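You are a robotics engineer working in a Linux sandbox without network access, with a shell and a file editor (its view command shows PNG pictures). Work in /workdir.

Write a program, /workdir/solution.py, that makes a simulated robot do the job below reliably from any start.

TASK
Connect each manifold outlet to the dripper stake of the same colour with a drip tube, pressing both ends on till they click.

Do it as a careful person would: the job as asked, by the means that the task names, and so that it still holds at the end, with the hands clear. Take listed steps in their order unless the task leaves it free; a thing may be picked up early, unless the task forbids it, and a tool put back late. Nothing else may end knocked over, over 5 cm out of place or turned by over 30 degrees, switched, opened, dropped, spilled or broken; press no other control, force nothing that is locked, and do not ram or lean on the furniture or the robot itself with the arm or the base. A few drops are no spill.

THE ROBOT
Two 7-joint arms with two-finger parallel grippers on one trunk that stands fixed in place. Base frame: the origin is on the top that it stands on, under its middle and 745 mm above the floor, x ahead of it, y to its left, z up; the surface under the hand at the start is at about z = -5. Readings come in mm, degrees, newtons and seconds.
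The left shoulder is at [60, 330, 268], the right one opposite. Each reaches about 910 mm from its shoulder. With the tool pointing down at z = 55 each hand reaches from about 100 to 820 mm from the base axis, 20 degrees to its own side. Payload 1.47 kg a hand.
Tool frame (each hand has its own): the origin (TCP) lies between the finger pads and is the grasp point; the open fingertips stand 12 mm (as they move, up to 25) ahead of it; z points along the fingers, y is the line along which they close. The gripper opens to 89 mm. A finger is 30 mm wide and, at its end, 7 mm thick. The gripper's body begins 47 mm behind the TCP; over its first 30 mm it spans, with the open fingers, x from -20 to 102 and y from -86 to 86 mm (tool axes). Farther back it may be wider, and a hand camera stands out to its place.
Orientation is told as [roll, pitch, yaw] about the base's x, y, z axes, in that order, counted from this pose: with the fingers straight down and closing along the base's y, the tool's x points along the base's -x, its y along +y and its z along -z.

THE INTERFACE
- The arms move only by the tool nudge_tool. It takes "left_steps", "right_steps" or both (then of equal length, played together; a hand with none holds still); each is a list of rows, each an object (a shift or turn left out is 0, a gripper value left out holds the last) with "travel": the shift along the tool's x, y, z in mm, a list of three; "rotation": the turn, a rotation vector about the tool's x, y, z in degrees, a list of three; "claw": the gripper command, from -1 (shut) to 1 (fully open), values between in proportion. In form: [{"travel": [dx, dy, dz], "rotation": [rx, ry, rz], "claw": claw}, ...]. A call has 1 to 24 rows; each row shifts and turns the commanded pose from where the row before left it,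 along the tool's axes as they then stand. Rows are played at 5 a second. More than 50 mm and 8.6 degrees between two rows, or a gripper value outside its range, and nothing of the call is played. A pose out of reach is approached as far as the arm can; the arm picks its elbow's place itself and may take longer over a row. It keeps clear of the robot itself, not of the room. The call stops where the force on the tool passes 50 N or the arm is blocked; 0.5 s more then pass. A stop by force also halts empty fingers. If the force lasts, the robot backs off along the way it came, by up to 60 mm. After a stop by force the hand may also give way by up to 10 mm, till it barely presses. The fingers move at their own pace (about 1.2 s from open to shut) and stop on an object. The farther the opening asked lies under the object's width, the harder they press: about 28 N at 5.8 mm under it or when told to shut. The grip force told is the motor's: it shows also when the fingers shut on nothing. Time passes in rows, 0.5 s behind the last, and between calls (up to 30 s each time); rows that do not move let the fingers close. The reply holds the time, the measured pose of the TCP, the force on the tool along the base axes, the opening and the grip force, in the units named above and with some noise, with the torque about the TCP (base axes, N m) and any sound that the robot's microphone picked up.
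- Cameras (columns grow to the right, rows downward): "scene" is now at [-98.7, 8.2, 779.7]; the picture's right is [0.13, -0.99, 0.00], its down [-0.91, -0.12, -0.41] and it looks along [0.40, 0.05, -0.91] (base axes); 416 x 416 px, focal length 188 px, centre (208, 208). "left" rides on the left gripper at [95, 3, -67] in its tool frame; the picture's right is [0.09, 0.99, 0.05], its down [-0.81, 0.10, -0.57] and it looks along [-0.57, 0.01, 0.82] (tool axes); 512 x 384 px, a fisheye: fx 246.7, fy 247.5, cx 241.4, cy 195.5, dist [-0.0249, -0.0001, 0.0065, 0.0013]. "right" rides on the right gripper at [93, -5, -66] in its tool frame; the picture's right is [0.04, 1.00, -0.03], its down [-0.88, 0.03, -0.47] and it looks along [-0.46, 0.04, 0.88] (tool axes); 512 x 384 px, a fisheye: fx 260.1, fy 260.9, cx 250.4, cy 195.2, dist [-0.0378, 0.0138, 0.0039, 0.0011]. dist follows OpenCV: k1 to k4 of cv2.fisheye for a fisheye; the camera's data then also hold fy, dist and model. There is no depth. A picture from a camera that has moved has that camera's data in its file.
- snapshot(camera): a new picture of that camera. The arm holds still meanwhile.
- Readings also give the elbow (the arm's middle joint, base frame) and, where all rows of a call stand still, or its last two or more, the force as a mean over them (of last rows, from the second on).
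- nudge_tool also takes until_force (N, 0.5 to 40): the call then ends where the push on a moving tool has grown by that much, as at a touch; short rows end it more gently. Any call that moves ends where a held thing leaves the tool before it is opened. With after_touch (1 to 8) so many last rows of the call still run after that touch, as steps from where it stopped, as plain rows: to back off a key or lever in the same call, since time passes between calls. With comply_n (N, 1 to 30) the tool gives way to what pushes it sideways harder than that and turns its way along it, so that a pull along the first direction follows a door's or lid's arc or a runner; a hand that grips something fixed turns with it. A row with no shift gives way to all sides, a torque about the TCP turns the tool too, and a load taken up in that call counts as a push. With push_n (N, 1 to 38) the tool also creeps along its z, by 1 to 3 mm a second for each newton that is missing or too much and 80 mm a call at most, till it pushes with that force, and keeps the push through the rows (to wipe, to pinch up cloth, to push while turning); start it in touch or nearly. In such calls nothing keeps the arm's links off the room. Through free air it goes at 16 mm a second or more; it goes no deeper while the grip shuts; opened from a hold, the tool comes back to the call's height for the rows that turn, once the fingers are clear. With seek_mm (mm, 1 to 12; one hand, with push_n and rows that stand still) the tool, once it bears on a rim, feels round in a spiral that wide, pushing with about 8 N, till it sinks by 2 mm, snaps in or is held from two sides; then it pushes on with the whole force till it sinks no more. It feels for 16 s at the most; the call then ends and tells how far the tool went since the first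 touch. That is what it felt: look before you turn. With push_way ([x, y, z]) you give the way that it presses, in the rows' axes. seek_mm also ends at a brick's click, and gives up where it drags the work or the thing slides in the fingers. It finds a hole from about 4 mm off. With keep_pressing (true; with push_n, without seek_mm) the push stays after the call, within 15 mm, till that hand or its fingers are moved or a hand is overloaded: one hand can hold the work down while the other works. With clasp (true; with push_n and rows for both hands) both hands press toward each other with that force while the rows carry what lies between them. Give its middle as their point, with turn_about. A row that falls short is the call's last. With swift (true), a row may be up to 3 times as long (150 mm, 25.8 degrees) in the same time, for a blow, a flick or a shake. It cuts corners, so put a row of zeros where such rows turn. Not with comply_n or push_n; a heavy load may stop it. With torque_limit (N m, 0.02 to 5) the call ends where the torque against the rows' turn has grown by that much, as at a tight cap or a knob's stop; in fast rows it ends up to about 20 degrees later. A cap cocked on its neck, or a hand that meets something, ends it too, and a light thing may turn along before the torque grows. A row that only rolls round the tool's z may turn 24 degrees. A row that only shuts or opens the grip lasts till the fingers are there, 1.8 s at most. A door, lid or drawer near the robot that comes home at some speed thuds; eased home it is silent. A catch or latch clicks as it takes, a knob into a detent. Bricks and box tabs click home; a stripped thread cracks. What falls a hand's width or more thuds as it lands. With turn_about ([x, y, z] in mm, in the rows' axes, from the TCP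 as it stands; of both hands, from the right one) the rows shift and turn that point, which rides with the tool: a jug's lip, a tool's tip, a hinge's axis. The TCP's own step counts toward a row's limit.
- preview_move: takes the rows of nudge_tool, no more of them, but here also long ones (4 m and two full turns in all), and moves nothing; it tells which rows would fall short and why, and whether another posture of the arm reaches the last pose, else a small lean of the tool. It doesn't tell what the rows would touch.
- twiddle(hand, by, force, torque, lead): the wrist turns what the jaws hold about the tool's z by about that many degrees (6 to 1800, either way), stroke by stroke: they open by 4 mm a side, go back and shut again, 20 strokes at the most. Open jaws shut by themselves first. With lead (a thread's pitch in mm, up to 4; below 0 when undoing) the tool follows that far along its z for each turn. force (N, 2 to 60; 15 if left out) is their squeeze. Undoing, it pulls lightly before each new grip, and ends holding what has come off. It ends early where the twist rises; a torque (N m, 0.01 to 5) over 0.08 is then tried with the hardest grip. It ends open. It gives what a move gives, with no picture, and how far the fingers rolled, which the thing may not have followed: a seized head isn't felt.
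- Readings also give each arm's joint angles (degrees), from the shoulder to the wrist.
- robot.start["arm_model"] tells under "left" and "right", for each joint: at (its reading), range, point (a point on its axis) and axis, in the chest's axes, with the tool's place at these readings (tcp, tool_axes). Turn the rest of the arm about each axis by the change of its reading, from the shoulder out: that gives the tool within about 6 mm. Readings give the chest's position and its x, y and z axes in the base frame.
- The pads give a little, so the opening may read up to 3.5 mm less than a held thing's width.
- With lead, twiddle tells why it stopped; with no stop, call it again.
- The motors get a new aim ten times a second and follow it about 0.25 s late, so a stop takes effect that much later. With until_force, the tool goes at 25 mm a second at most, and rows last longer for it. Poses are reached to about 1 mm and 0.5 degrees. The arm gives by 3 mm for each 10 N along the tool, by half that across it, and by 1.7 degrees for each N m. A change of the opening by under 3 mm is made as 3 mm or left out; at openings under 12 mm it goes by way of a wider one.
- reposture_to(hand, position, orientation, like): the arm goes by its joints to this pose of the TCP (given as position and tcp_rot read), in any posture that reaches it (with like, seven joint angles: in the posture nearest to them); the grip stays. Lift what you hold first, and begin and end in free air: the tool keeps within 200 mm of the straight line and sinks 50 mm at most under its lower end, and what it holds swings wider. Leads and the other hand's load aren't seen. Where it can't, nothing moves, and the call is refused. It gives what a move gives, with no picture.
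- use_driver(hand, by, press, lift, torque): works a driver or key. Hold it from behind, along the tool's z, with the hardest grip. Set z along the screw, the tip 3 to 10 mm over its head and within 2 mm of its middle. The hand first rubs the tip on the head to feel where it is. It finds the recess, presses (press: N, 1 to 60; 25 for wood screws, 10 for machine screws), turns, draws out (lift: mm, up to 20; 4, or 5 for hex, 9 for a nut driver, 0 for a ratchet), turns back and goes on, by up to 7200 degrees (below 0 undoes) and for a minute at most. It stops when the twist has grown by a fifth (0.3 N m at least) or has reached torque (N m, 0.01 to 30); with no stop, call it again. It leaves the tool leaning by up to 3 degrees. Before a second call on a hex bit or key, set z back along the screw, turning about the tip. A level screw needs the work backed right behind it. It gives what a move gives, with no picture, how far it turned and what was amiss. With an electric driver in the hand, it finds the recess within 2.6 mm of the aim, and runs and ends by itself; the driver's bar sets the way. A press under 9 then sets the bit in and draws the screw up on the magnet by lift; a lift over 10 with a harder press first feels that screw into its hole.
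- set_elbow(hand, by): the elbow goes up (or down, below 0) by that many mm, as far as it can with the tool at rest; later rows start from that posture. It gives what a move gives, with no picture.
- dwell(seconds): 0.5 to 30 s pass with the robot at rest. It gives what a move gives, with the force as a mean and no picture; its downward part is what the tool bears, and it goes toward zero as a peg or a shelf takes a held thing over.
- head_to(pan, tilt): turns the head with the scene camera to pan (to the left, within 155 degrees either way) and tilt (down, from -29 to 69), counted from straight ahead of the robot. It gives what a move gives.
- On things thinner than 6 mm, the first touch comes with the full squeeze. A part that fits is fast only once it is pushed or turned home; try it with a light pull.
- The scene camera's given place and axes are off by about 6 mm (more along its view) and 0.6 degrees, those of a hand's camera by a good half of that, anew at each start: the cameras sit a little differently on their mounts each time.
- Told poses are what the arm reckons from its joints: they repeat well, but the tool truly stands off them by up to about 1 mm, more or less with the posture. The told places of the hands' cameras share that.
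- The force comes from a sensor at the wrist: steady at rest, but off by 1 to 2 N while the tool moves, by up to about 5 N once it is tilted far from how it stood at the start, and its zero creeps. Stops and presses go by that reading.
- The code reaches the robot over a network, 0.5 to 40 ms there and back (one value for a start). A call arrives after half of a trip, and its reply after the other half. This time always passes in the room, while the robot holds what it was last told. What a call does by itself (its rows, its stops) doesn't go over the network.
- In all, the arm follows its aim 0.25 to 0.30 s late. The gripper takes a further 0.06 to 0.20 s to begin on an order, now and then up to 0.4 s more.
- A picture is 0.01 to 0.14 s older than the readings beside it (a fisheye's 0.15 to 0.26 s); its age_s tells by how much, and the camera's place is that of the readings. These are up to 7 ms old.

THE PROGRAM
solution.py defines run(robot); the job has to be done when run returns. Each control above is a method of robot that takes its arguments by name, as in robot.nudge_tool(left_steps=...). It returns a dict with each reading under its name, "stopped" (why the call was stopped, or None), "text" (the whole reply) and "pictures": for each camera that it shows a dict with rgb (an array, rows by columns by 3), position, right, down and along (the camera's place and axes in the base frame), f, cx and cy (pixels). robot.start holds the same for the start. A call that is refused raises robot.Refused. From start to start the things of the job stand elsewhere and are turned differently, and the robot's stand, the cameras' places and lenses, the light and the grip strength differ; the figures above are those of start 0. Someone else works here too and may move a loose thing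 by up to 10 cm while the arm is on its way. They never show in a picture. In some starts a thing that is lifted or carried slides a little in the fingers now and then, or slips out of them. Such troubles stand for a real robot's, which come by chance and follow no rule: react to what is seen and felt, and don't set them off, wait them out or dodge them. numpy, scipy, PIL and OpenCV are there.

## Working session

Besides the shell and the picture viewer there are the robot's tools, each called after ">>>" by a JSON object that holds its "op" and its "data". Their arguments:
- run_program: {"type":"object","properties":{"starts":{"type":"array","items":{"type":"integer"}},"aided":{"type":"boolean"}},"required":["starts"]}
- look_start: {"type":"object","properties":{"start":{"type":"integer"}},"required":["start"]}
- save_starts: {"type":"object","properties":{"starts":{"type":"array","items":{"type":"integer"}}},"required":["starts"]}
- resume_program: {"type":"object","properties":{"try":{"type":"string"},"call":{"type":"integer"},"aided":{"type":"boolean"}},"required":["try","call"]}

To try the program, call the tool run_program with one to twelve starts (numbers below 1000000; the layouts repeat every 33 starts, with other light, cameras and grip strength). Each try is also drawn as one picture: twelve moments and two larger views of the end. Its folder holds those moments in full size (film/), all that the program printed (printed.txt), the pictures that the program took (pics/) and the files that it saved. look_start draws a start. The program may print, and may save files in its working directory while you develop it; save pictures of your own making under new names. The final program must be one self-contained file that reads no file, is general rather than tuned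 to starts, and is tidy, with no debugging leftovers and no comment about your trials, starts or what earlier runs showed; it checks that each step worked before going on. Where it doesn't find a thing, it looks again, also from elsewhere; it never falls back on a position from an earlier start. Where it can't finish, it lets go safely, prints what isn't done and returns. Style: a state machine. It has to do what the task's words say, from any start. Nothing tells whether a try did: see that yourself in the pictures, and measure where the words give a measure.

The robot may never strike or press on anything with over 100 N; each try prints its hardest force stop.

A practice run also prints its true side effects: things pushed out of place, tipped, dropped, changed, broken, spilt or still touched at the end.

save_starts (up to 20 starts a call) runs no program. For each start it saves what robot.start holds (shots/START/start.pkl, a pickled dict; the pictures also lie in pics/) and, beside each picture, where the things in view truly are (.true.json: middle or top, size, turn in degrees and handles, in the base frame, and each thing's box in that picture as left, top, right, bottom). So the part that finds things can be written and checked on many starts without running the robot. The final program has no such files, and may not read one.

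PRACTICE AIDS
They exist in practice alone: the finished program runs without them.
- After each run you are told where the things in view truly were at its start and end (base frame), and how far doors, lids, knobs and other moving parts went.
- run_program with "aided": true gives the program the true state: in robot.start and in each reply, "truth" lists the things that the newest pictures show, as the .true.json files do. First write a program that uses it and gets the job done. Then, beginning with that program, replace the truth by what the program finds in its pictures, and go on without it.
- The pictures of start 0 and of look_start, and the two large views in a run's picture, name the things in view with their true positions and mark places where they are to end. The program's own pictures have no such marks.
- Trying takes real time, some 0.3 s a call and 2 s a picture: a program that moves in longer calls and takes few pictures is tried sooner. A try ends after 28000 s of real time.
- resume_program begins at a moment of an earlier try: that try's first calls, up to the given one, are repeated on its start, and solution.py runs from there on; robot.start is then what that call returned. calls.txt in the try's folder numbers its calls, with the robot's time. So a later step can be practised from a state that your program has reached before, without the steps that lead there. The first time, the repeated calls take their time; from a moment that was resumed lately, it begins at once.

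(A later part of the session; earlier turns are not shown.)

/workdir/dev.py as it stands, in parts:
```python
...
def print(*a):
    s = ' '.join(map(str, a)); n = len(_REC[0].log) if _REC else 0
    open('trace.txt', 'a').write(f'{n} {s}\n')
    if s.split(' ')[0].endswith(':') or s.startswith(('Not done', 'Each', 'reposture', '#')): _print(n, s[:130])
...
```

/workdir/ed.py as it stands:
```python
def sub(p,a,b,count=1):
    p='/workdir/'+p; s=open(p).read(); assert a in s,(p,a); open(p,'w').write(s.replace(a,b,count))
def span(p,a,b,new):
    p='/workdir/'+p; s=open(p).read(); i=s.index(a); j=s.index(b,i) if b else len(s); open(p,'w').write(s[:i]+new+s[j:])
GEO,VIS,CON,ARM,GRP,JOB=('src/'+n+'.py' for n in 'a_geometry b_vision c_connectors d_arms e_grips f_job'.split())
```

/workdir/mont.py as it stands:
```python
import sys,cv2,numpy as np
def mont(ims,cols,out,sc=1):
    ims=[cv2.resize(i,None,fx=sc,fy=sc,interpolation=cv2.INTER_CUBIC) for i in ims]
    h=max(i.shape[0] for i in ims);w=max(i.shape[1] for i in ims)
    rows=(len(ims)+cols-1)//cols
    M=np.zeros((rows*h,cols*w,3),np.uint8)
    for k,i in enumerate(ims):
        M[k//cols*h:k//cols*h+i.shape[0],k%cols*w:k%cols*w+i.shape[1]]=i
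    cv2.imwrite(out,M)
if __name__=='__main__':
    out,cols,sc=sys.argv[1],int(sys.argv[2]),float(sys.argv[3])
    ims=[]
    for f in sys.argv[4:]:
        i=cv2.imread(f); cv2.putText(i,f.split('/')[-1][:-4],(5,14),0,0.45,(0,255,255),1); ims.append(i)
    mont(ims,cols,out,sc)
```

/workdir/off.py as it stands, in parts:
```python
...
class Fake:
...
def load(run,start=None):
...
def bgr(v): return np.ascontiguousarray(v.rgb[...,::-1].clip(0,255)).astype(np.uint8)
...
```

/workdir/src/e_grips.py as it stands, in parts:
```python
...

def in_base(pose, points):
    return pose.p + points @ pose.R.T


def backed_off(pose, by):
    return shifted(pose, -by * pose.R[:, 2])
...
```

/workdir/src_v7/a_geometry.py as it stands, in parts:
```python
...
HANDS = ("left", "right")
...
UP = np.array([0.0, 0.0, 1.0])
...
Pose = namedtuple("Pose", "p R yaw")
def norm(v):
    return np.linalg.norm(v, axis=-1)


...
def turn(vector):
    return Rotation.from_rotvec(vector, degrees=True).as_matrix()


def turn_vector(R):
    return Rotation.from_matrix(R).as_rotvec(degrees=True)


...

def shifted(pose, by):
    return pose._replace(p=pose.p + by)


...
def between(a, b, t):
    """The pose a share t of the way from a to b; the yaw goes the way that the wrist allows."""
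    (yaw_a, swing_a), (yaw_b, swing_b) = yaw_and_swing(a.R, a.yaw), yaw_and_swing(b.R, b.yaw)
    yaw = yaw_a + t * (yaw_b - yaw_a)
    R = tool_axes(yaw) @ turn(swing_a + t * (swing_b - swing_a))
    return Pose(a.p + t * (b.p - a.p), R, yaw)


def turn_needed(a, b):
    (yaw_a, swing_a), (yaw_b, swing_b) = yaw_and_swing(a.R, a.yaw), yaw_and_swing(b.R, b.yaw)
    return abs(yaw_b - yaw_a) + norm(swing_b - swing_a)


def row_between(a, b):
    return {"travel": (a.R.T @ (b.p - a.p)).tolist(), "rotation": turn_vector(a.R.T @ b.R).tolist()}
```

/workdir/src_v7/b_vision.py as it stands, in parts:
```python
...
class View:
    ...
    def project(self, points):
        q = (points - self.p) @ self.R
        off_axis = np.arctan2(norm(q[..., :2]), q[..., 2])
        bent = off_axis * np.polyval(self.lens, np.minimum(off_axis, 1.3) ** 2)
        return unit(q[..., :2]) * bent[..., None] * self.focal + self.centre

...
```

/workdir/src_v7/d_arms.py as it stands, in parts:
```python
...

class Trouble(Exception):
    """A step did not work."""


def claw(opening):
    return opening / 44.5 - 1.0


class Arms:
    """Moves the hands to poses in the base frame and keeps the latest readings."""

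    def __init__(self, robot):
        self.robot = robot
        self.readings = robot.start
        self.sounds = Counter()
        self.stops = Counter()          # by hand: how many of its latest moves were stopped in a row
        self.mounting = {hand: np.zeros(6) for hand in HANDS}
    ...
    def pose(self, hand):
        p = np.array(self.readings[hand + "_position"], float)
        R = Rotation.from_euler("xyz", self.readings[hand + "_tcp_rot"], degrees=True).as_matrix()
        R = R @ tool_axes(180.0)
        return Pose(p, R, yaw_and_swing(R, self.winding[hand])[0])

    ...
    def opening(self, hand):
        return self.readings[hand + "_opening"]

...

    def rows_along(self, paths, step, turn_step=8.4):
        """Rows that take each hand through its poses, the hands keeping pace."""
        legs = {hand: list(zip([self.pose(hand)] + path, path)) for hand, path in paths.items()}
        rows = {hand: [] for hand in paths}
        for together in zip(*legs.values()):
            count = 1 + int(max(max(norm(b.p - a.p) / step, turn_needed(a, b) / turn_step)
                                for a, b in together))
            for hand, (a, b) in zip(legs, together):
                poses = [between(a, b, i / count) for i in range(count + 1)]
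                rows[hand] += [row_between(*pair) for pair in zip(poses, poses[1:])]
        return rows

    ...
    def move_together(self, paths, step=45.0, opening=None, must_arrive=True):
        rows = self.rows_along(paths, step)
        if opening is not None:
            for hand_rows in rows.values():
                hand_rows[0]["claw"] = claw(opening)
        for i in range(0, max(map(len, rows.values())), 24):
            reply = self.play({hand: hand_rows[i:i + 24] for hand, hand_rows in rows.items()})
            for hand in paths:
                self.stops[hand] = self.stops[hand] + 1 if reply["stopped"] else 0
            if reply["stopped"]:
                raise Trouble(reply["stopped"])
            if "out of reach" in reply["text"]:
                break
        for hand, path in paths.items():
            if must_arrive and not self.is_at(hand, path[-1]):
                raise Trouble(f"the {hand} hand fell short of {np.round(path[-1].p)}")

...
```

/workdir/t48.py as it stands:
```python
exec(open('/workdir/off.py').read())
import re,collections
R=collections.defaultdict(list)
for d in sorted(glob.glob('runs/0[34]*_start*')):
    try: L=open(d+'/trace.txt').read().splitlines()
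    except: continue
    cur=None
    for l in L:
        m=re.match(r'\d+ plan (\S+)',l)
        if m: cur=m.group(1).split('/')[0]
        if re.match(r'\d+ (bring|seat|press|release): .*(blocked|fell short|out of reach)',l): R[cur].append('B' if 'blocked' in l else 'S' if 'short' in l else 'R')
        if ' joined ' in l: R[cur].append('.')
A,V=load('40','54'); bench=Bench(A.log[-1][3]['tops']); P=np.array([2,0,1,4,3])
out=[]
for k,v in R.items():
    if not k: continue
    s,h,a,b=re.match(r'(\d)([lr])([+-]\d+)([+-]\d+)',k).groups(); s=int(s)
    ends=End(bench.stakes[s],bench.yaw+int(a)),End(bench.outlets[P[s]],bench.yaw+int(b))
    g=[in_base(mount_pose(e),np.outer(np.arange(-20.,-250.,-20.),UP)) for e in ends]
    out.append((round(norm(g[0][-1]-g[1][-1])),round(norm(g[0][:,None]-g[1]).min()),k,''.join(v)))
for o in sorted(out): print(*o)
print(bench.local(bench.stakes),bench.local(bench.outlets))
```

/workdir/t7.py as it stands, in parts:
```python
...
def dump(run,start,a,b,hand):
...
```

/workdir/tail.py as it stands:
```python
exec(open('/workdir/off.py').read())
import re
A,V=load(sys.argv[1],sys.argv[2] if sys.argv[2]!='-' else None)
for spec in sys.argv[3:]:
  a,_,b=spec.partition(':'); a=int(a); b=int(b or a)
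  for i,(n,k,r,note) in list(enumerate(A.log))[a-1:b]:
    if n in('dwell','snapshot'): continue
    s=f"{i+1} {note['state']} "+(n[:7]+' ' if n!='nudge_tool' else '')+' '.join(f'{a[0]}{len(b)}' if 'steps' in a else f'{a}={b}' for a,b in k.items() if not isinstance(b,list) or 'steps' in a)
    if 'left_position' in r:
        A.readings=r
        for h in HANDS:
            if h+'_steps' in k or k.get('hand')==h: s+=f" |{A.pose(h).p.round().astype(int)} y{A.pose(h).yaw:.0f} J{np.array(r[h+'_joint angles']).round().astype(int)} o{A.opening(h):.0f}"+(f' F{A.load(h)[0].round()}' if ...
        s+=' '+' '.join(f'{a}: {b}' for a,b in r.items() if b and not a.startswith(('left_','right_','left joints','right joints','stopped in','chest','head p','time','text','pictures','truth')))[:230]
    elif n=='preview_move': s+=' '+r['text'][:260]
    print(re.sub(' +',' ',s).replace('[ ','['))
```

```bash
cd /workdir && grep -vE "no take|seen|back |refit|  no [0-4]" runs/043_start226/trace.txt | awk '$1>150 && $1<1030' | cut -c1-200 | awk '!/ seat (left|right) / || n++%6==0' | grep -v " press " | head -64
```

```text
164 over right -102 0.5 n,y,m[1.  0.7 2.1] tilt 0/5
172 seat right 0 10.0 6.9 [-1.4 -1.2] 4  6/8.7/1 6/7.8/1 10/7.1/1 7/7.1/1 11/6.9/1
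211 joined 3 {'click': 1}
215 plan 2l+108+170/9+0 1l+108+190/-7+0 4r-102-230/2+0 0l+102+170/-4+0
220 pick left [307.8 221.1   5.4] 8.2 -100.0 0.0 38.0 50.0 moved 3 4 err[0.5 3.  1.4] dtilt 0
235 hang l S [ 80.6  71.5 -26.3] [ 79.   19.9 -58. ] 0.05 err[ 20.5  52.8 -25.7] dtilt 16
252 hang l S [-3.7 55.5  0.5] [ 63.6  21.4 -74.2] 0.18 err[0.1 1.4 1.7] dtilt 3
263      held 15.5 n,y,m[0.8 0.5 0.2] tilt 41/39
276 hang r MO [-11.7 -30.4 -19.8] [ 41.2 -58.  -70.2] 0.39 err[-0.2 -0.8  1.3] dtilt 7
286      held 16.6 n,y,m[-7.6  0.7  5.5] tilt 45/36
291 over right 170 -0.5 n,y,m[ 0.8 -0.8 -0.8] tilt 0/3
320 over left 108 4.0 n,y,m[-8.   0.2  6.1] tilt 0/8
353 seat left 3 0.2 -3.9 [-3.3 -2.4] 2  2/-1.8/0 3/-3.9/0
388 seat left 5 -0.2 -6.4 [-2.7 -2.5] 2  0/-3.4/0 0/-6.4/0
429 seat left 8 0.2 -6.3 [-4.9 -2.9] 2  0/-3.1/-0 0/-6.3/-0
460 seat: the connector did not find its barb
468 pull -7/-1.1/2 -13/-1.1/2 -12/-1.1/2 -13/-0.9/2 -14/0.6/2 -14/1.5/2 -1/7.1/2
483 hang l MS [ 55.3  15.8 103.6] [-67.2  22.7 -70.5] 0.11 err[-1.1  3.4  5.6] dtilt 11
495 take: the hanging connector is out of reach
512 hang l MS [ 40.3 -43.   93.9] [ 12.2  56.1 -81.9] 0.42 err[0.8 0.  0.4] dtilt 0
522      held 15.5 n,y,m[ 0.2  0.7 -0.2] tilt 35/36
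535 hang r MO [-54.  -32.6  23. ] [ 40.2 -35.  -84.6] 0.23 err[-0.1 -0.2  1.6] dtilt -1
546 take: the hanging connector is out of reach
563 hang r MO [-47.1 -42.   23.8] [ 53.9 -27.6 -79.6] 0.22 err[-0.   0.6  2.2] dtilt 5
575 take: the hanging connector is out of reach
592 hang r MO [-34.4 -53.9  25.2] [ 54.6  -5.6 -83.6] 0.37 err[ 0.4 -0.7  1.8] dtilt 2
598 take: stopped in row 8 (right hand): the force on the tool passed its limit at 56 N (the readings are from after the stop) (hand on the other arm); the commanded pose is now the measured one
602 recover: stopped in row 6 (right hand): the force on the tool passed its limit at 59 N (the readings are from after the stop) (hand on the other arm); the commanded pose is now the measured one
607 recover: stopped (right hand): the force on the tool passed its limit at 68 N (the readings are from after the stop) (hand on the other arm); the commanded pose is now the measured one
612 recover: stopped (left hand): the force on the tool passed its limit at 71 N (the readings are from after the stop) (hand on the other arm); the commanded pose is now the measured one
627 # laid right 8.2 45 [-33.1 230.   24. ] 30
653 plan 2l+108+190/10+0 1l+108+190/-7+0 4r-102-230/2+0 0l+102+170/-4+0
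658 pick left [485.7  89.    5.4] 8.2 -101.0 -18.0 38.0 46.0 moved 3 0 err[0.4 1.9 1.4] dtilt 0
673 hang l S [-20.2  35.1   1.4] [ 13.5  35.8 -92.4] 0.3 err[-1.1  0.8  3.3] dtilt -0
685      held 15.5 n,y,m[1.6 0.2 2.5] tilt 24/23
698 hang r MO [-16.3 -13.7  -7. ] [-10.4 -34.8 -93.2] 0.33 err[ 0.7 -1.5  1. ] dtilt -2
708      held 15.5 n,y,m[ 1.2 -0.2  1.4] tilt 21/21
713 over right 190 2.5 n,y,m[ 0.8 -0.8  3.3] tilt 1/3
721 seat right 0 8.9 6.4 [-1.3  0.7] 4  5/8.0/0 8/6.8/0 7/6.8/0 10/6.6/0 10/6.4/0
744 over left 108 0.0 n,y,m[0.9 0.4 1.5] tilt 0/8
806 joined 2 {'click': 1, 'pop': 1}
810 plan 1l+108+190/-7+0 4r-102-230/2+0 0l+102+170/-4+0
815 pick left [500.7 -78.1   5.4] 8.2 -18.0 0.0 38.0 36.0 moved 4 -3 err[-2.5  0.7  1.4] dtilt 0
830 hang l S [-20.7   4.9  74.2] [-87.  -47.2 -14.3] 0.07 err[ 46.8 -36.1 -98. ] dtilt 30
847 hang l S [107.3 -32.4  49.5] [-80.2 -49.6 -33.2] 0.04 err[ -4.3  83.3 -93. ] dtilt 38
864 hang l S [-75.8 -22.4  66. ] [ 75.   31.  -58.4] 0.06 err[  -6.1 -119.2  -74.5] dtilt 22
879 # laid left 8.2 0 [250.5 229.9  29.4] 0
896 plan 1l+108+190/-7+0 4r-102-230/2+0 0l+102+170/-4+0
901 pick left [477.4  62.3   5.4] 8.2 25.0 18.0 38.0 39.0 moved 3 0 err[-3.  -2.   0.4] dtilt 4
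916 hang l S [ 50.8 -27.4   3.4] [ 40.7  43.3 -80.4] 0.27 err[0.4 0.2 1.9] dtilt 1
927      held 15.5 n,y,m[1.  0.9 1.9] tilt 37/34
941 hang r MO [-34.9 -35.4   8.2] [ 39.7 -58.5 -70.7] 0.3 err[ 0.1 -0.2  3.2] dtilt 1
950 take: the hanging connector is out of reach
967 hang r MO [-25.  -41.8   8.5] [ 44.3 -48.9 -75.1] 0.21 err[-0.2  0.1  2.7] dtilt -3
978 take: the hanging connector is out of reach
995 hang r MO [-39.6 -27.    9.8] [ 36.7 -59.7 -71.4] 0.24 err[ 0.7 -0.6  1.9] dtilt 1
998 take: the left hand fell short of [ 542. -135.  198.]
1024 # laid right 8.2 45 [-33.1 230.   24. ] 30
```

```bash
cd /workdir && grep -vE "no take|seen|refit|  no [0-4]" runs/043_start208/trace.txt | awk '$1>800 && $1<960' | cut -c1-330; python tail.py 43 208 905:914 | cut -c1-330
```

```text
805      held 15.6 n,y,m[ 0.3 -0.2  2.1] tilt 22/22
810 over right 130 2.0 n,y,m[ 1.  -0.7  3.1] tilt 0/2
818 seat right 0 17.8 13.8 [0.7 0.1] 4  0/14.7/0 -0/15.0/0 0/13.8/0 0/13.8/0 0/13.8/0
906 press right 5/11.7/0 5/11.7/0 5/11.7/0 5/11.7/0 5/11.7/0 5/11.7/0 8/11.7/1 8/11.7/1 8/11.7/1 8/11.7/1 8/11.7/1 8/11.7/1 8/11.7/1 9/11.7/1 8/11.7/1 8/11.7/1 9/11.7/1 8/11.7/1 8/11.7/1 8/11.7/1 8/11.7/1 8/11.7/1 8/11.7/1 8/11.7/1 8/11.7/1 8/11.7/1 8/11.7/1 8/11.7/1 8/11.7/1 8/11.7/1 8/11.7/1 8/11.7/1 8/11.7/1 8/11.7/1 8/11.7/1
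906 press: the connector did not click on
913 hold_out: stopped in row 17 (left hand): the force on the tool passed its limit at 60 N (the readings are from after the stop) (hand on the other arm); the commanded pose is now the measured one
916 back right 160 6
928 hang l MS [95.1 -7.1 -5.2] [ 26.2  12.9 -95.6] 0.12 err[ -9.7  59.6 -21.8] dtilt -5
935 back right 179 61
954 # laid left 8.2 45 [301.8 230.   30.7] 0
958 back left 160 0
905 press r1 |[205 -203 94] y-231 J[13 -61 83 167 25 64 -77] o16 F[1. -1. 8.] stops so far: 2
906 press r1 |[205 -203 94] y-231 J[13 -61 83 167 25 64 -77] o16 F[1. -1. 8.] stops so far: 2
908 take_back r8 l8 |[324 -255 272] y-253 J[66 10 2 118 27 8 150] o16 |[205 -205 271] y-231 J[15 -73 51 153 3 88 -94] o16 stops so far: 2
909 take_back r9 l9 |[527 -191 272] y-253 J[7 27 45 101 9 19 141] o16 |[409 -138 272] y-231 J[-29 -43 68 133 -7 61 -92] o16 stops so far: 2
910 let_go l1 |[528 -150 274] y-253 J[-3 23 51 108 15 19 134] o16 stops so far: 2
911 let_go r1 |[409 -138 272] y-230 J[-30 -43 68 132 -7 61 -92] o60 stops so far: 2
912 let_go r2 |[396 -195 290] y-231 J[-21 -47 56 141 -7 60 -99] o60 stops so far: 2
913 hold_out r24 |[507 -193 316] y68 J[-27 -11 42 112 4 69 -54] o60 stopped: stopped in row 17 (left hand): the force on the tool passed its limit at 60 N (the readings are from after the stop) (hand on the other arm); the commanded pose is now the measured one stops so far: 3, the hardest at 60 N
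```

```bash
cd /workdir && cat > t50.py <<'E'
# collects, for every nudge call, both hands' poses along its rows
exec(open('/workdir/off.py').read())
out=[]
for d in sorted(glob.glob('runs/0[234]*_start*')):
    try: st,log=pickle.load(open(d+'/log.pkl','rb'))
    except Exception as e: continue
    A=Arms(Fake(st))
    for i,(n,k,r,note) in enumerate(log):
        if n=='nudge_tool' and isinstance(note,dict):
            P={h:A.pose(h) for h in HANDS}; O={h:A.opening(h) for h in HANDS}; E0={h:A.readings[h+'_elbow'] for h in HANDS}; seq=[{h:(P[h].p,P[h].R) for h in HANDS}]
            N=max(len(k.get(h+'_steps',[])) for h in HANDS)
            for j in range(N):
                cur=dict(seq[-1])
                for h in HANDS:
                    if h+'_steps' in k:
                        row=k[h+'_steps'][j]; p,R=cur[h]; cur[h]=(p+R@np.array(row.get('travel',[0,0,0.])),R@turn(row.get('rotation',[0,0,0.])))
                seq.append(cur)
            A.readings=r
            if norm(seq[0]['left'][0]-seq[0]['right'][0])<2000:
                out.append(dict(run=d[5:],call=i+1,state=note['state'],p={h:np.array([s[h][0] for s in seq]) for h in HANDS},R={h:np.array([s[h][1] for s in seq]) for h in HANDS},open={h:max(O[h],A.opening(h)) for h in HANDS},end={h:A.pose(h)[:2] for h in HANDS},e0=E0,e1={h:r[h+'_elbow'] for h in HANDS},stopped=r['stopped'],oor='out of reach' in r['text'],other='meet the other arm' in r['text']))
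        elif 'left_position' in r: A.readings=r
pickle.dump(out,open('moves.pkl','wb')); print(len(out))
E
python t50.py; cat > t51.py <<'E'
exec(open('/workdir/off.py').read())
M=pickle.load(open('moves.pkl','rb'))
def balls(o):
    h=o/2
    return np.array([(0,s*(h+3),10,16) for s in(-1,1)]+[(0,s*(h+16),-25,23) for s in(-1,1)]+[(0,s*24,-72,36) for s in(-1,1)]+[(60,0,-70,26),(98,0,-70,26),(0,0,-110,55),(0,0,-160,48),(0,0,-205,48),(0,0,-250,52)],float)
names='tip tip fing fing body body brk cam back w1 w2 w3'.split()
def gap(p,R,o):
    B={h:balls(o[h]) for h in HANDS}
    c={h:p[h][:,None]+np.einsum('nij,kj->nki',R[h],B[h][:,:3]) for h in HANDS}
    return norm(c['left'][:,:,None]-c['right'][:,None])-B['left'][:,3,None]-B['right'][:,3]
rows=[]
for m in M:
    hit=m['stopped'] and 'other arm' in m['stopped']
    if hit or m['other']:
        g=gap({h:m['end'][h][0][None] for h in HANDS},{h:m['end'][h][1][None] for h in HANDS},m['open'])
    elif m['stopped'] or m['oor']: continue
    else: g=gap(m['p'],m['R'],m['open'])
    j,a,b=np.unravel_index(g.argmin(),g.shape)
    rows.append((round(g.min()),m['run'],m['call'],m['state'],names[a],names[b],('HIT' if 'force' in m['stopped'] else 'BLK') if hit else 'oor' if m['other'] else ''))
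print(*[r for r in rows if r[-1] in('HIT','BLK')],sep='\n')
seen=set()
print('---')
for r in sorted(rows):
    if r[-1] in('HIT','BLK') or (r[1],r[2]//15) in seen: continue
    seen.add((r[1],r[2]//15))
    if len(seen)<22: print(r)
import collections
for s in sorted({r[3] for r in rows}): print(s,np.percentile([r[0] for r in rows if r[3]==s],[0,0.3,1,5,50]))
E
python t51.py
```

```text
52232
(-13, '023_start5', 559, 'give_up', 'fing', 'fing', 'BLK')
(-6, '025_start10', 159, 'seat', 'body', 'back', 'HIT')
(-8, '025_start10', 163, 'seat', 'body', 'body', 'HIT')
(-14, '025_start10', 190, 'take_back', 'body', 'body', 'BLK')
(-14, '025_start10', 222, 'take_back', 'body', 'body', 'BLK')
(8, '025_start10', 232, 'give_up', 'body', 'body', 'HIT')
(32, '026_start10', 203, 'release', 'cam', 'fing', 'BLK')
(32, '026_start10', 207, 'recover', 'cam', 'fing', 'BLK')
(30, '026_start10', 211, 'recover', 'cam', 'fing', 'BLK')
(31, '026_start10', 215, 'recover', 'cam', 'fing', 'BLK')
(30, '026_start10', 219, 'recover', 'cam', 'fing', 'BLK')
(30, '026_start10', 223, 'recover', 'cam', 'fing', 'BLK')
(30, '026_start10', 227, 'recover', 'cam', 'fing', 'BLK')
(30, '026_start10', 231, 'recover', 'cam', 'fing', 'BLK')
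(30, '026_start10', 235, 'recover', 'cam', 'fing', 'BLK')
(30, '026_start10', 239, 'recover', 'cam', 'fing', 'BLK')
(15, '027_start17', 127, 'bring', 'body', 'body', 'BLK')
(47, '027_start3', 271, 'seat', 'cam', 'fing', 'BLK')
(36, '027_start3', 347, 'bring', 'cam', 'fing', 'BLK')
(19, '029_start50', 130, 'bring', 'body', 'body', 'BLK')
(17, '038_start116', 130, 'bring', 'body', 'body', 'BLK')
(15, '040_start149', 131, 'bring', 'body', 'body', 'BLK')
(18, '040_start21', 148, 'bring', 'body', 'body', 'BLK')
(18, '040_start54', 145, 'bring', 'body', 'body', 'BLK')
(18, '040_start87', 143, 'seat', 'body', 'body', 'BLK')
(-29, '043_start208', 913, 'hold_out', 'back', 'cam', 'HIT')
(-11, '043_start224', 137, 'take', 'tip', 'fing', 'HIT')
(-2, '043_start224', 331, 'bring', 'w2', 'body', 'HIT')
(-32, '043_start226', 598, 'take', 'back', 'cam', 'HIT')
(-37, '043_start226', 602, 'recover', 'back', 'cam', 'HIT')
---
(-47, '043_start226', 606, 'recover', 'back', 'cam', '')
(-35, '034_start83', 1641, 'take', 'back', 'fing', '')
(-31, '034_start83', 1274, 'take', 'back', 'fing', '')
(-31, '043_start208', 915, 'recover', 'back', 'cam', '')
(-30, '043_start226', 616, 'recover', 'back', 'cam', '')
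(-28, '034_start83', 1253, 'take', 'body', 'tip', '')
(-25, '025_start10', 210, 'bring', 'body', 'body', '')
(-25, '025_start10', 227, 'bring', 'body', 'body', '')
(-24, '025_start10', 149, 'bring', 'body', 'body', '')
(-24, '025_start10', 168, 'bring', 'body', 'body', '')
(-24, '025_start10', 183, 'bring', 'body', 'body', '')
(-24, '025_start10', 195, 'bring', 'body', 'body', '')
(-23, '043_start208', 1035, 'take', 'body', 'fing', '')
(-22, '023_start5', 560, 'finish', 'fing', 'fing', '')
(-21, '034_start83', 1358, 'hold_out', 'fing', 'back', '')
(-19, '026_start13', 673, 'take', 'tip', 'fing', '')
(-18, '026_start13', 644, 'take', 'fing', 'fing', '')
(-15, '043_start224', 350, 'let_go', 'w2', 'fing', '')
(-15, '043_start224', 1652, 'hold_out', 'tip', 'back', 'oor')
(-14, '025_start10', 161, 'seat', 'body', 'body', '')
(-14, '043_start224', 144, 'recover', 'tip', 'fing', '')
approach [ 81.  163.9 197.8 279.4 461. ]
bring [-25. -24. -24.  15.  59.]
carry [ 26.  34.  34.  87. 460.]
find_tube [175. 176. 182. 200. 500.]
finish [-22.  -21.6 -20.8 -16.  139. ]
give_up [-17.  -17.  -16.2   0.5 400.5]
grasp [108.  208.5 241.  350.  501. ]
hold_out [-29.  -2.  24.  60.  98.]
inspect [435.  435.3 435.9 439.8 478. ]
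lay_down [  1.    4.1  12.7  47.  354. ]
let_go [-15.    8.5  23.   58.  137. ]
let_hang [ 12.   12.4  17.4  68.  120. ]
measure_ports [102. 119. 132. 133. 198.]
part [174.  179.7 192.9 230.6 416. ]
press [ 7. 21. 26. 36. 71.]
pull_off [ 59.   59.   59.   60.1 115. ]
recover [-47. -31.  -3.  34. 242.]
release [ -3.  22.  33.  52. 152.]
seat [-14.   18.2  27.   36.   72. ]
straighten [19.  19.2 19.8 22.9 58. ]
survey [-10.   44.1 133.  133.  133. ]
take [-35.   2.  20.  48. 100.]
take_back [-17.  -17.  -17.  -16.1  42. ]
x [267.  276.5 298.8 426.  533. ]
```

```bash
cd /workdir && sed -n '134,205p' src/c_connectors.py; python - <<'E'
exec(open('/workdir/off.py').read())
M=pickle.load(open('moves.pkl','rb'))
ims=[]
for run,st,call in((43,224,132),(40,21,93),(43,208,928),(43,226,235)):
    A,V=load(run,st); vs=[v for v in V if v.call<call][-2:]; h=vs[0].note['hanging']
    t=min((t for t in vs[1].truth if t['name']=='tube connector'),key=lambda t:norm(np.array(t['centre'])-h)); print(run,st,t['centre']-h,t.get('tilt'))
    for v in vs:
        p=v.project(np.array(t['centre'])).round().astype(int)
        im=cv2.copyMakeBorder(bgr(v),100,100,100,100,0)[p[1]+50:p[1]+150,p[0]+50:p[0]+150]; ims.append(cv2.resize(im,None,fx=2.4,fy=2.4,interpolation=cv2.INTER_CUBIC))
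cv2.imwrite('v/a.png',np.vstack([np.hstack(ims[0::2]),np.hstack(ims[1::2])]))
E
```

```text
    tail = colours((-19.0, -25.0, -31.0), (-7.5, 0.0, 7.5)).sum(axis=-1)
    black = ramp(tail[:, 1] / (tail[:, ::2].min(axis=1) + 1.0), 1.0, 0.55).mean(axis=0)
    return flanks ** 2 * plain * (0.25 + 0.75 * end) * (0.25 + 0.75 * black)


def connector_edges(view, centre, mouth):
    aside = unit(np.cross(centre - view.p, mouth))
    own = view.at(view.rgb, np.array([centre + a * mouth + b * aside for a, b in product((0, 9), (-5, 0, 5))]))

    def likeness(rgb):
        return 0.3 + 0.7 * ramp(colour_gap(rgb[..., None, :], own).min(axis=-1), 0.5, 0.15)

    outline = cylinder_outline(view, centre, mouth, BODY_RADIUS, BODY_HALF)
    return snap_to_edges(view, outline, round(2.0 * view.pixels_per_mm(centre) + 0.3), likeness)


def polish_connector(views, centre, mouth):
    """Lays a nearly right pose on the edges in the views."""
    def errors(x, sightings):
        R = turn(x[3:6])
        parts = [edge_errors(view, edges._replace(radial=edges.radial @ R.T), centre + x[:3], R @ mouth,
                             BODY_RADIUS + x[6], BODY_HALF + x[7]) for view, edges in zip(views, sightings)]
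        return np.concatenate([x / ([4.0] * 3 + [10.0] * 3 + [0.4, 0.7])] + parts)

    for _ in range(3):
        sightings = [connector_edges(view, centre, mouth) for view in views]
        x = least_squares(errors, np.zeros(8), args=(sightings,), loss="cauchy", f_scale=0.7).x
        centre, mouth = centre + x[:3], turn(x[3:6]) @ mouth
    return centre, mouth


def fit_connector(views, guess, spread):
    """Closes in on the pose that matches all views; its score is that of the worst view."""
    draws = np.random.default_rng(0).normal(size=(700, 6))
    mean, scatter = np.r_[guess.centre, 20.0 * guess.mouth], spread * np.eye(6)
    for slack in np.linspace(3.0, 2.0, 6):
        poses = mean + np.vstack([draws, -draws]) @ scatter.T
        match = np.prod([connector_match(view, poses[:, :3], unit(poses[:, 3:]), slack) for view in views], axis=0)
        best = poses[np.argsort(-match)[:60]]
        mean, scatter = best.mean(axis=0), np.linalg.cholesky(2.0 * np.cov(best.T) + 0.1 * np.eye(6))
    centre, mouth = polish_connector(views, mean[:3], unit(mean[3:]))
    return Connector(centre, mouth, min(float(connector_match(view, centre, mouth, 2.5)) for view in views))


def hanging_connector(views, near):
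    """The best match for a connector that hangs mouth down close to a place."""
    ticks = np.arange(-105.0, 106.0, 3.5)
    places = near + np.stack(np.meshgrid(ticks, ticks, ticks[13:]), axis=-1).reshape(-1, 3)
    places = places[norm((places - near)[:, :2]) < 115.0]
    blob = np.ones(len(places))
    for view in views:
        aside = unit(np.cross(UP, view.p - near))
        ring = toward(np.arange(-120.0, 121.0, 60.0))[:, :2] @ [unit(np.cross(aside, view.p - near)), aside]
        middle = view.at(view.rgb, places)
        inside = colour_gap(view.at(view.rgb, places + 4.0 * ring[:, None]), middle)
        outside = colour_gap(view.at(view.rgb, places + 21.0 * ring[:, None]), middle)
        blob *= ramp(outside - 1.5 * inside.mean(axis=0), -0.1, 0.3).mean(axis=0) * view.shows(places)
    places = places[np.argsort(-blob)[:1500]]
    tilts = [(x, y, 0.0) for x, y in product(np.linspace(-51.0, 51.0, 7), repeat=2) if np.hypot(x, y) < 55.0]
    mouths = turn(tilts) @ -UP
    places, mouths = np.repeat(places, len(mouths), axis=0), np.tile(mouths, (len(places), 1))
    match, fits = np.prod([connector_match(view, places, mouths, 3.5) for view in views], axis=0), []
    while len(fits) < 5 and all(fit.score < 0.25 for fit in fits):
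        best = np.argmax(match)
        fits.append(fit_connector(views, Connector(places[best], mouths[best]), 3.0))
        match[norm(places - places[best]) < 12.0] = 0.0
    return max(fits, key=lambda fit: fit.score)


43 224 [ 47.1   5.  -18.6] 18
40 21 [44.9 -4.6 -5.1] 17
43 208 [ 3.  34.5 20.5] 22
43 226 [45.9 28.3  1.8] 39
```

View /workdir/v/a.png

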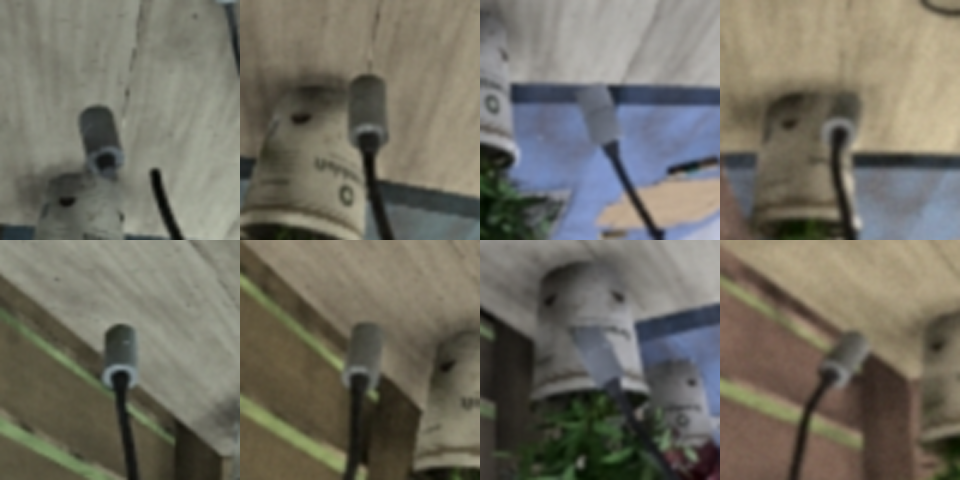

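```bash
cd /workdir && cp -r src src_v8 && python - <<'E'
from ed import *
# geometry helper moves up
sub(GRP,'''def in_base(pose, points):
    return pose.p + points @ pose.R.T


''','')
sub(GEO,'''def shifted(pose, by):''','''def in_base(pose, points):
    return pose.p + points @ pose.R.T


def shifted(pose, by):''')
span(GEO,'def row_between(a, b):',None,'''def rows_through(poses):
    return [{"travel": (a.R.T @ (b.p - a.p)).tolist(), "rotation": turn_vector(a.R.T @ b.R).tolist()}
            for a, b in zip(poses, poses[1:])]


''')
sub(ARM,'''

class Trouble(''','''HAND_GAP = 14.0                         # that the hands leave between them


class Trouble(''')
sub(ARM,'''class Arms:''','''def hand_balls(poses, opening):
    """Balls that fill a gripper with its camera and wrist: their middles in each pose, and their radii."""
    jaw = [(opening / 2 + 3, 10, 16), (opening / 2 + 16, -25, 23), (24, -72, 36)]
    balls = np.array([(0, side * y, z, radius) for side in (-1, 1) for y, z, radius in jaw]
                     + [(x, 0, -70, 26) for x in (60, 98)] + [(0, 0, z, 51) for z in range(-110, -250, -45)])
    return np.array([in_base(pose, balls[:, :3]) for pose in poses]), balls[:, 3]


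class Arms:''')
span(ARM,'    def rows_along(self','''        for i in range(0, max(map(len, rows.values())), 24):''','''    def poses_along(self, paths, step, turn_step=8.4):
        """Poses a step apart that lead each hand from where it is along its path, the hands keeping pace."""
        poses = {hand: [self.pose(hand)] for hand in paths}
        for goals in zip(*paths.values()):
            legs = [(poses[hand][-1], goal) for hand, goal in zip(paths, goals)]
            count = 1 + int(max(max(norm(b.p - a.p) / step, turn_needed(a, b) / turn_step) for a, b in legs))
            for hand, (a, b) in zip(paths, legs):
                poses[hand] += [between(a, b, (i + 1) / count) for i in range(count)]
        return poses

    def gaps(self, poses, opening=None):
        """The room between the hands in each of these poses; a hand with none stays as it is."""
        (left, left_radii), (right, right_radii) = (
            hand_balls(poses[hand], self.opening(hand) if opening is None else opening) if hand in poses
            else hand_balls([self.pose(hand)], self.opening(hand)) for hand in HANDS)
        return (norm(left[:, :, None] - right[:, None]) - left_radii[:, None] - right_radii).min(axis=(1, 2))

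    def too_near(self, poses, opening=None):
        gaps = self.gaps(poses, opening)
        return gaps < min(HAND_GAP, gaps[0] - 2.0)

    def stay_apart(self, paths, opening=None):
        return not self.too_near(self.poses_along(paths, 15.0), opening).any()

    def rows_along(self, paths, step, opening=None):
        """Rows that follow the paths as far as the hands stay apart."""
        poses = self.poses_along(paths, step)
        end = np.argmax(np.append(self.too_near(poses, opening), True))
        if end < len(list(poses.values())[0]): print('# guard', self.robot.note['state'], *paths, end, len(list(poses.values())[0]), self.gaps(poses, opening).min().round())  # dbg
        return {hand: rows_through(poses[hand][:end]) or [{"travel": [0.0, 0.0, 0.0]}] for hand in paths}

    def reaches(self, paths, opening=None):
        if not self.stay_apart(paths, opening):
            return False
        poses = self.poses_along(paths, 200.0, 45.0)
        reply = self.robot.preview_move(**{hand + "_steps": rows_through(poses[hand])[:24] for hand in paths})
        return "every row is in reach" in reply["text"]

    def move_together(self, paths, step=45.0, opening=None, must_arrive=True):
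        rows = self.rows_along(paths, step, opening)
        if opening is not None:
            for hand_rows in rows.values():
                hand_rows[0]["claw"] = claw(opening)
''')
E
grep -n "row_between\|rows_along" src/*.py; sed -n 1,8p src/d_arms.py; cat > t52.py <<'E'
exec(open('/workdir/off.py').read())
M=pickle.load(open('moves.pkl','rb')); import collections
C=collections.defaultdict(list)
for m in M:
    if m['run']<'030' or m['state'] in('press',): continue
    (l,rl),(r,rr)=(hand_balls([Pose(p,R,0) for p,R in zip(m['p'][h],m['R'][h])],m['open'][h]) for h in HANDS)
    g=(norm(l[:,:,None]-r[:,None])-rl[:,None]-rr).min(axis=(1,2))
    if (g<min(HAND_GAP,g[0]-2)).any(): C[m['state']].append(f"{m['run'][1:3]}/{m['run'][9:]}@{m['call']}:{g[0]:.0f}>{g.min():.0f}>{g[-1]:.0f}"+'!'*bool(m['stopped']))
for k,v in C.items(): print(k,len(v),' '.join(v[:40]))
E
python t52.py
```

```text
src/d_arms.py:86:    def rows_along(self, paths, step, opening=None):
src/d_arms.py:101:        rows = self.rows_along(paths, step, opening)
src/d_arms.py:135:        rows = self.rows_along({hand: [goal]}, step)[hand]
# ---------------------------------------------------------------- the arms

GIVE = np.array([0.6, 0.6, 0.3])        # mm that an arm yields per newton, along the tool's axes
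HAND_GAP = 14.0                         # that the hands leave between them


class Trouble(Exception):
    """A step did not work."""
bring 19 30/38@389:32>5>65 34/48@182:38>13>46 34/69@544:23>13>66 34/83@127:84>8>18 38/116@130:90>10>20! 38/67@410:36>13>71 38/67@586:22>12>64 38/76@308:79>12>36 40/149@131:82>9>20! 40/21@147:79>8>18 40/54@144:85>8>18 40/59@742:22>4>64 40/87@139:87>8>18 43/208@566:42>2>31 43/208@1063:-4>-7>48 43/224@331:16>1>41! 43/224@463:125>-2>10 43/226@288:27>10>59 43/226@1104:30>7>69
take 27 34/48@492:52>9>29 34/69@532:53>5>21 34/71@842:48>7>26 34/79@756:48>11>31 34/83@958:114>10>13 34/83@1253:48>-28>-28 34/83@1274:61>-27>-27 34/83@1641:48>-33>-32 38/116@704:54>-10>16 38/116@932:62>-5>26 38/116@959:53>5>35 38/67@576:56>3>26 38/67@728:61>9>28 38/72@986:48>-9>26 38/80@879:49>7>27 40/87@551:47>11>33 43/208@1035:48>-23>-23 43/208@1053:60>-6>-6 43/214@854:53>5>24 43/224@137:162>-30>-6! 43/224@319:46>12>16 43/226@278:53>-1>31 43/226@598:35>-55>-3! 43/226@998:52>-13>21 43/226@2233:60>5>29 43/229@926:52>-14>-0 43/229@929:-0>-13>-13
take_back 6 34/83@130:16>7>7 38/116@132:16>10>10 40/149@133:16>9>9 40/21@150:18>9>9 40/54@147:18>8>8 40/87@145:18>8>8
recover 9 34/83@964:13>10>11 38/116@941:26>9>9 38/116@942:9>-4>-4 38/116@943:2>-4>-4 43/226@602:-29>-34>11! 43/226@606:-33>-43>-43 43/226@1011:22>-11>-11 43/226@1012:21>-15>-15 43/226@1013:21>-11>-11
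lay_down 3 34/83@1082:69>3>180 34/83@1413:114>6>180 37/83@132:128>4>165
hold_out 7 34/83@1358:80>-17>9 40/87@150:65>9>43 43/208@913:24>-26>11! 43/208@919:419>13>43 43/224@1652:81>-41>-11 43/224@1999:112>12>35 43/226@1715:113>-1>28
let_go 1 43/224@349:-5>-29>-29
seat 1 43/224@496:20>10>10!
give_up 1 43/224@2256:28>14>14
```

```bash
cd /workdir && python - <<'E'
s=open('t48.py').read()
i=s.index('    g=[in_base')
s=s[:i]+'''    def gap(a,b):
        (l,rl),(r,rr)=hand_balls([a],16),hand_balls([b],16); return round((norm(l[:,:,None]-r[:,None])-rl[:,None]-rr).min())
    a,b=map(mount_pose,ends)
    out.append((gap(a,b),gap(a,shifted(b,41*UP)),k,''.join(v)))
for o in sorted(out)[:16]: print(*o)
'''
open('t48.py','w').write(s)
E
python t48.py; grep -E "^(46[0-9]|49[0-9]|5[0-4][0-9]) " runs/043_start224/trace.txt | cut -c1-200
```

```text
9 -2 4l+102-100 .
18 8 3l+108+115 SRBRBRBRB.B.
23 14 3l+102+115 ..
24 14 2r-108-115 .
28 30 4l+108+130 B.
30 21 2r-102-115 .
33 24 3l+108+130 ...S.....
35 29 2l+108+130 ..
40 34 3l+108-70 ..
40 43 4l+102+130 .R
44 34 1l+108+245 ..
44 34 3r-108-245 S..
46 36 3r-102-245 .
48 33 2l+102+130 .
52 41 1l+108+230 .......
52 41 3r-108-230 .........
461      held 16.4 n,y,m[ 1.6 -0.5  0.8] tilt 30/30
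466 over right -100 -0.5 n,y,m[ 0.   0.4 -0.4] tilt 0/2
491 press right 14/6.2/1 22/5.2/1 17/1.4/1 snap 7/1.3/1 5/1.5/0 -2/1.5/0 16/1.3/1 20/1.1/-1 27/1.0/-1 25/1.0/-1 30/0.9/-1 19/0.8/-3 14/1.1/-2 10/1.0/-4 5/0.9/-2
493 over left 102 1.0 n,y,m[1.1 0.1 0.7] tilt 0/1
501 seat left 0 10.6 6.7 [-0.8 -0.1] 4  3/11.0/1 4/9.7/0 6/8.9/1 6/8.7/1 7/6.7/2
528 press left 9/6.5/2 12/5.9/2 14/5.4/2 17/4.7/3 15/0.6/3 snap 14/0.5/2 13/0.5/2 10/0.5/2 8/0.5/2 7/0.5/2 5/0.4/2 3/0.4/2 2/0.4/2 -3/0.5/1 4/0.5/2 7/0.5/2 10/0.6/2 13/0.4/0 16/0.4/0 14/0.4/-0 13/0.4/
530 back left 160 44
535 back right 160 43
546 joined 4 {'click': 1}
```

```bash
cd /workdir && grep -E "hang |pick|laid|held" runs/043_start224/trace.txt | awk '$1>1360 && $1<2000' | sed 's/err.*//; s/n,y,m.*//' | cut -c1-110; echo; grep -E "hang |pick|laid|held" runs/043_start226/trace.txt | awk '$1>1450' | sed 's/err.*//; s/n,y,m.*//' | cut -c1-110
```

```text
1366 pick left [643.7  35.8   7.8] 8.2 109.0 32.0 30.0 19.0 moved 7 2 
1381 hang l S [ 49.8 -41.8   5.5] [ 34.6  24.7 -90.5] 0.5 
1391      held 16.4 
1404 hang r MO [-46.4  -5.4  -5.6] [ 87.1 -24.8 -42.3] 0.22 
1431 hang r MO [-46.4 -12.2  -7.2] [ 90.5  -9.  -41.6] 0.39 
1459 hang r MO [ -33.9 -113.5  -18.3] [-89.2 -13.  -43.3] 0.17 
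1476 # laid right 8.2 45 [-33.1 230.   24. ] 30
1498 pick left [588.7 -93.8   7.8] 8.2 -62.0 -18.0 38.0 38.0 moved 5 1 
1513 hang l S [-31.3  38.5  35.7] [ 70.6 -69.7 -12.2] 0.13 
1534 hang l S [-56.   19.8  40.2] [ 63.2  24.4 -73.6] 0.12 
1555 hang l S [ 1.3 44.8 29.8] [ 47.4  85.  -23. ] 0.45 
1566      held 4.4 
1581 # laid left 8.2 18 [247.1 229.5  31.8] 18
1623 pick left [603.1 -16.9   7.8] 8.2 -3.0 -18.0 38.0 34.0 moved 3 1 
1638 hang l S [63.4 22.9 17.1] [-35.3  38.1 -85.4] 0.25 
1648      held 16.4 
1670 hang r MO [-96.5 -27.4   0.6] [ 93.8 -19.1 -28.8] 0.26 
1697 hang r MO [-85.4 -66.1  -1.6] [ 92.   33.  -20.9] 0.18 
1716 # laid right 8.2 45 [-33.1 230.   24. ] 30
1786 pick left [583.2 -46.8   2.4] 2.8 -66.0 -18.0 20.0 -36.0 moved 6 -7 
1800 # laid left 2.8 -18 [253.3 229.7  31.4] 18
1830 pick left [510.1  63.5   7.8] 8.2 -97.0 0.0 38.0 50.0 moved 4 -6 
1845 hang l S [  3.5 -14.5  33.3] [ -2.6  88.3 -46.9] 0.45 
1855      held 0.0 
1872 hang l S [ 14.6 -14.5  36.6] [-11.9  76.2 -63.7] 0.11 
1884      held 0.0 
1901 hang l S [ -6.4 -16.2  35.8] [ 54.6  71.3 -44.1] 0.43 
1911      held 4.0 
1926 # laid left 8.2 0 [250.4 229.6  28.5] 0
1968 pick left [542.5 -22.3   7.8] 8.2 -60.0 -18.0 38.0 41.0 moved 3 1 
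1983 hang l S [60.2 23.1  9.6] [  0.8  60.8 -79.4] 0.41 
1995      held 16.4 

1465 pick left [ 491.5 -135.9    5.4] 8.2 -113.0 -32.0 38.0 34.0 moved 8 -6 
1480 hang l S [ 33.  -49.6   9.5] [ 67.6  19.4 -71.1] 0.21 
1492      held 15.8 
1505 hang r MO [-38.6 -33.3  -7. ] [ 42.6 -52.  -74. ] 0.31 
1531 hang r MO [-29.6 -42.8  -6.3] [ 53.5 -47.  -70.2] 0.29 
1558 hang r MO [-20.9 -45.1  -5. ] [ 58.8 -26.3 -76.5] 0.36 
1587 # laid right 8.2 45 [-33.1 230.   24. ] 30
1629 pick left [551.9 -76.    0. ] 2.8 -131.0 0.0 20.0 -46.0 moved 89 -46 
1644 # laid left 2.8 0 [250.1 228.9  28.1] 0
1686 pick left [558.6  78.3   5.4] 8.2 -57.0 -18.0 38.0 40.0 moved 1 2 
1701 hang l S [52.1 16.5  7.7] [ 18.1  61.9 -76.4] 0.21 
1711      held 15.5 
1724 hang r MO [-38.  -42.1  48. ] [ 77.2 -15.9 -61.5] 0.25 
1753 hang r MO [-50.3 -26.7  42.5] [ 49.3 -47.5 -72.9] 0.3 
1781 hang r MO [-42.  -40.5  47.4] [ 59.  -20.6 -78.1] 0.32 
1810 # laid right 8.2 45 [-33.1 230.   24. ] 30
1840 pick left [549.1 -35.8   5.4] 8.2 -65.0 -18.0 38.0 40.0 moved 4 -7 
1855 hang l S [-76.4 -22.2  67. ] [ 79.8  23.6 -55.5] 0.08 
1872 hang l S [121.1  29.6  48. ] [95.1 30.8 -3.5] 0.17 
1890 hang l S [-78.4 -18.3  63. ] [ 87.5  41.4 -25.2] 0.05 
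1905 # laid left 8.2 -18 [251.9 230.   32.4] 18
1935 pick left [483.3  83.9   5.4] 8.2 20.0 0.0 38.0 29.0 moved 2 -3 
1950 hang l S [ 46.5 -22.1  11.8] [ 55.2  54.1 -63.4] 0.19 
1962      held 15.5 
1976 hang r MO [-34.6 -42.5  -1.1] [ 46.9 -39.4 -79.1] 0.27 
2004 hang r MO [-24.3 -50.1  -1.1] [ 67.6 -28.3 -68.1] 0.29 
2032 hang r MO [-40.9 -34.9  -1. ] [ 52.3 -40.1 -75.2] 0.23 
2060 # laid right 8.2 45 [-33.1 230.   24. ] 30
2094 pick left [ 502.6 -137.     5.4] 8.2 7.0 0.0 25.0 -8.0 moved 38 95 
2110 hang l S [69.4 51.  86.6] [-73.  -35.9 -58.2] 0.06 
2127 hang l S [73.5 53.7 64.1] [ 79.   38.2 -48. ] 0.06 
2144 hang l S [-76.2 -22.4  64.2] [ 86.4  38.1 -32.9] 0.07 
2159 # laid left 8.2 0 [249.7 230.   29.3] 0
2189 pick left [499.5 113.6   5.4] 8.2 0.0 0.0 30.0 24.0 moved 3 -13 
2204 hang l S [ 33.4 -45.6   7. ] [ 55.5  30.2 -77.5] 0.2 
2214      held 15.5 
2228 hang r MO [-31.4 -28.5  -1.4] [ 31.5 -67.7 -66.6] 0.36 
2241      held 15.5 
```

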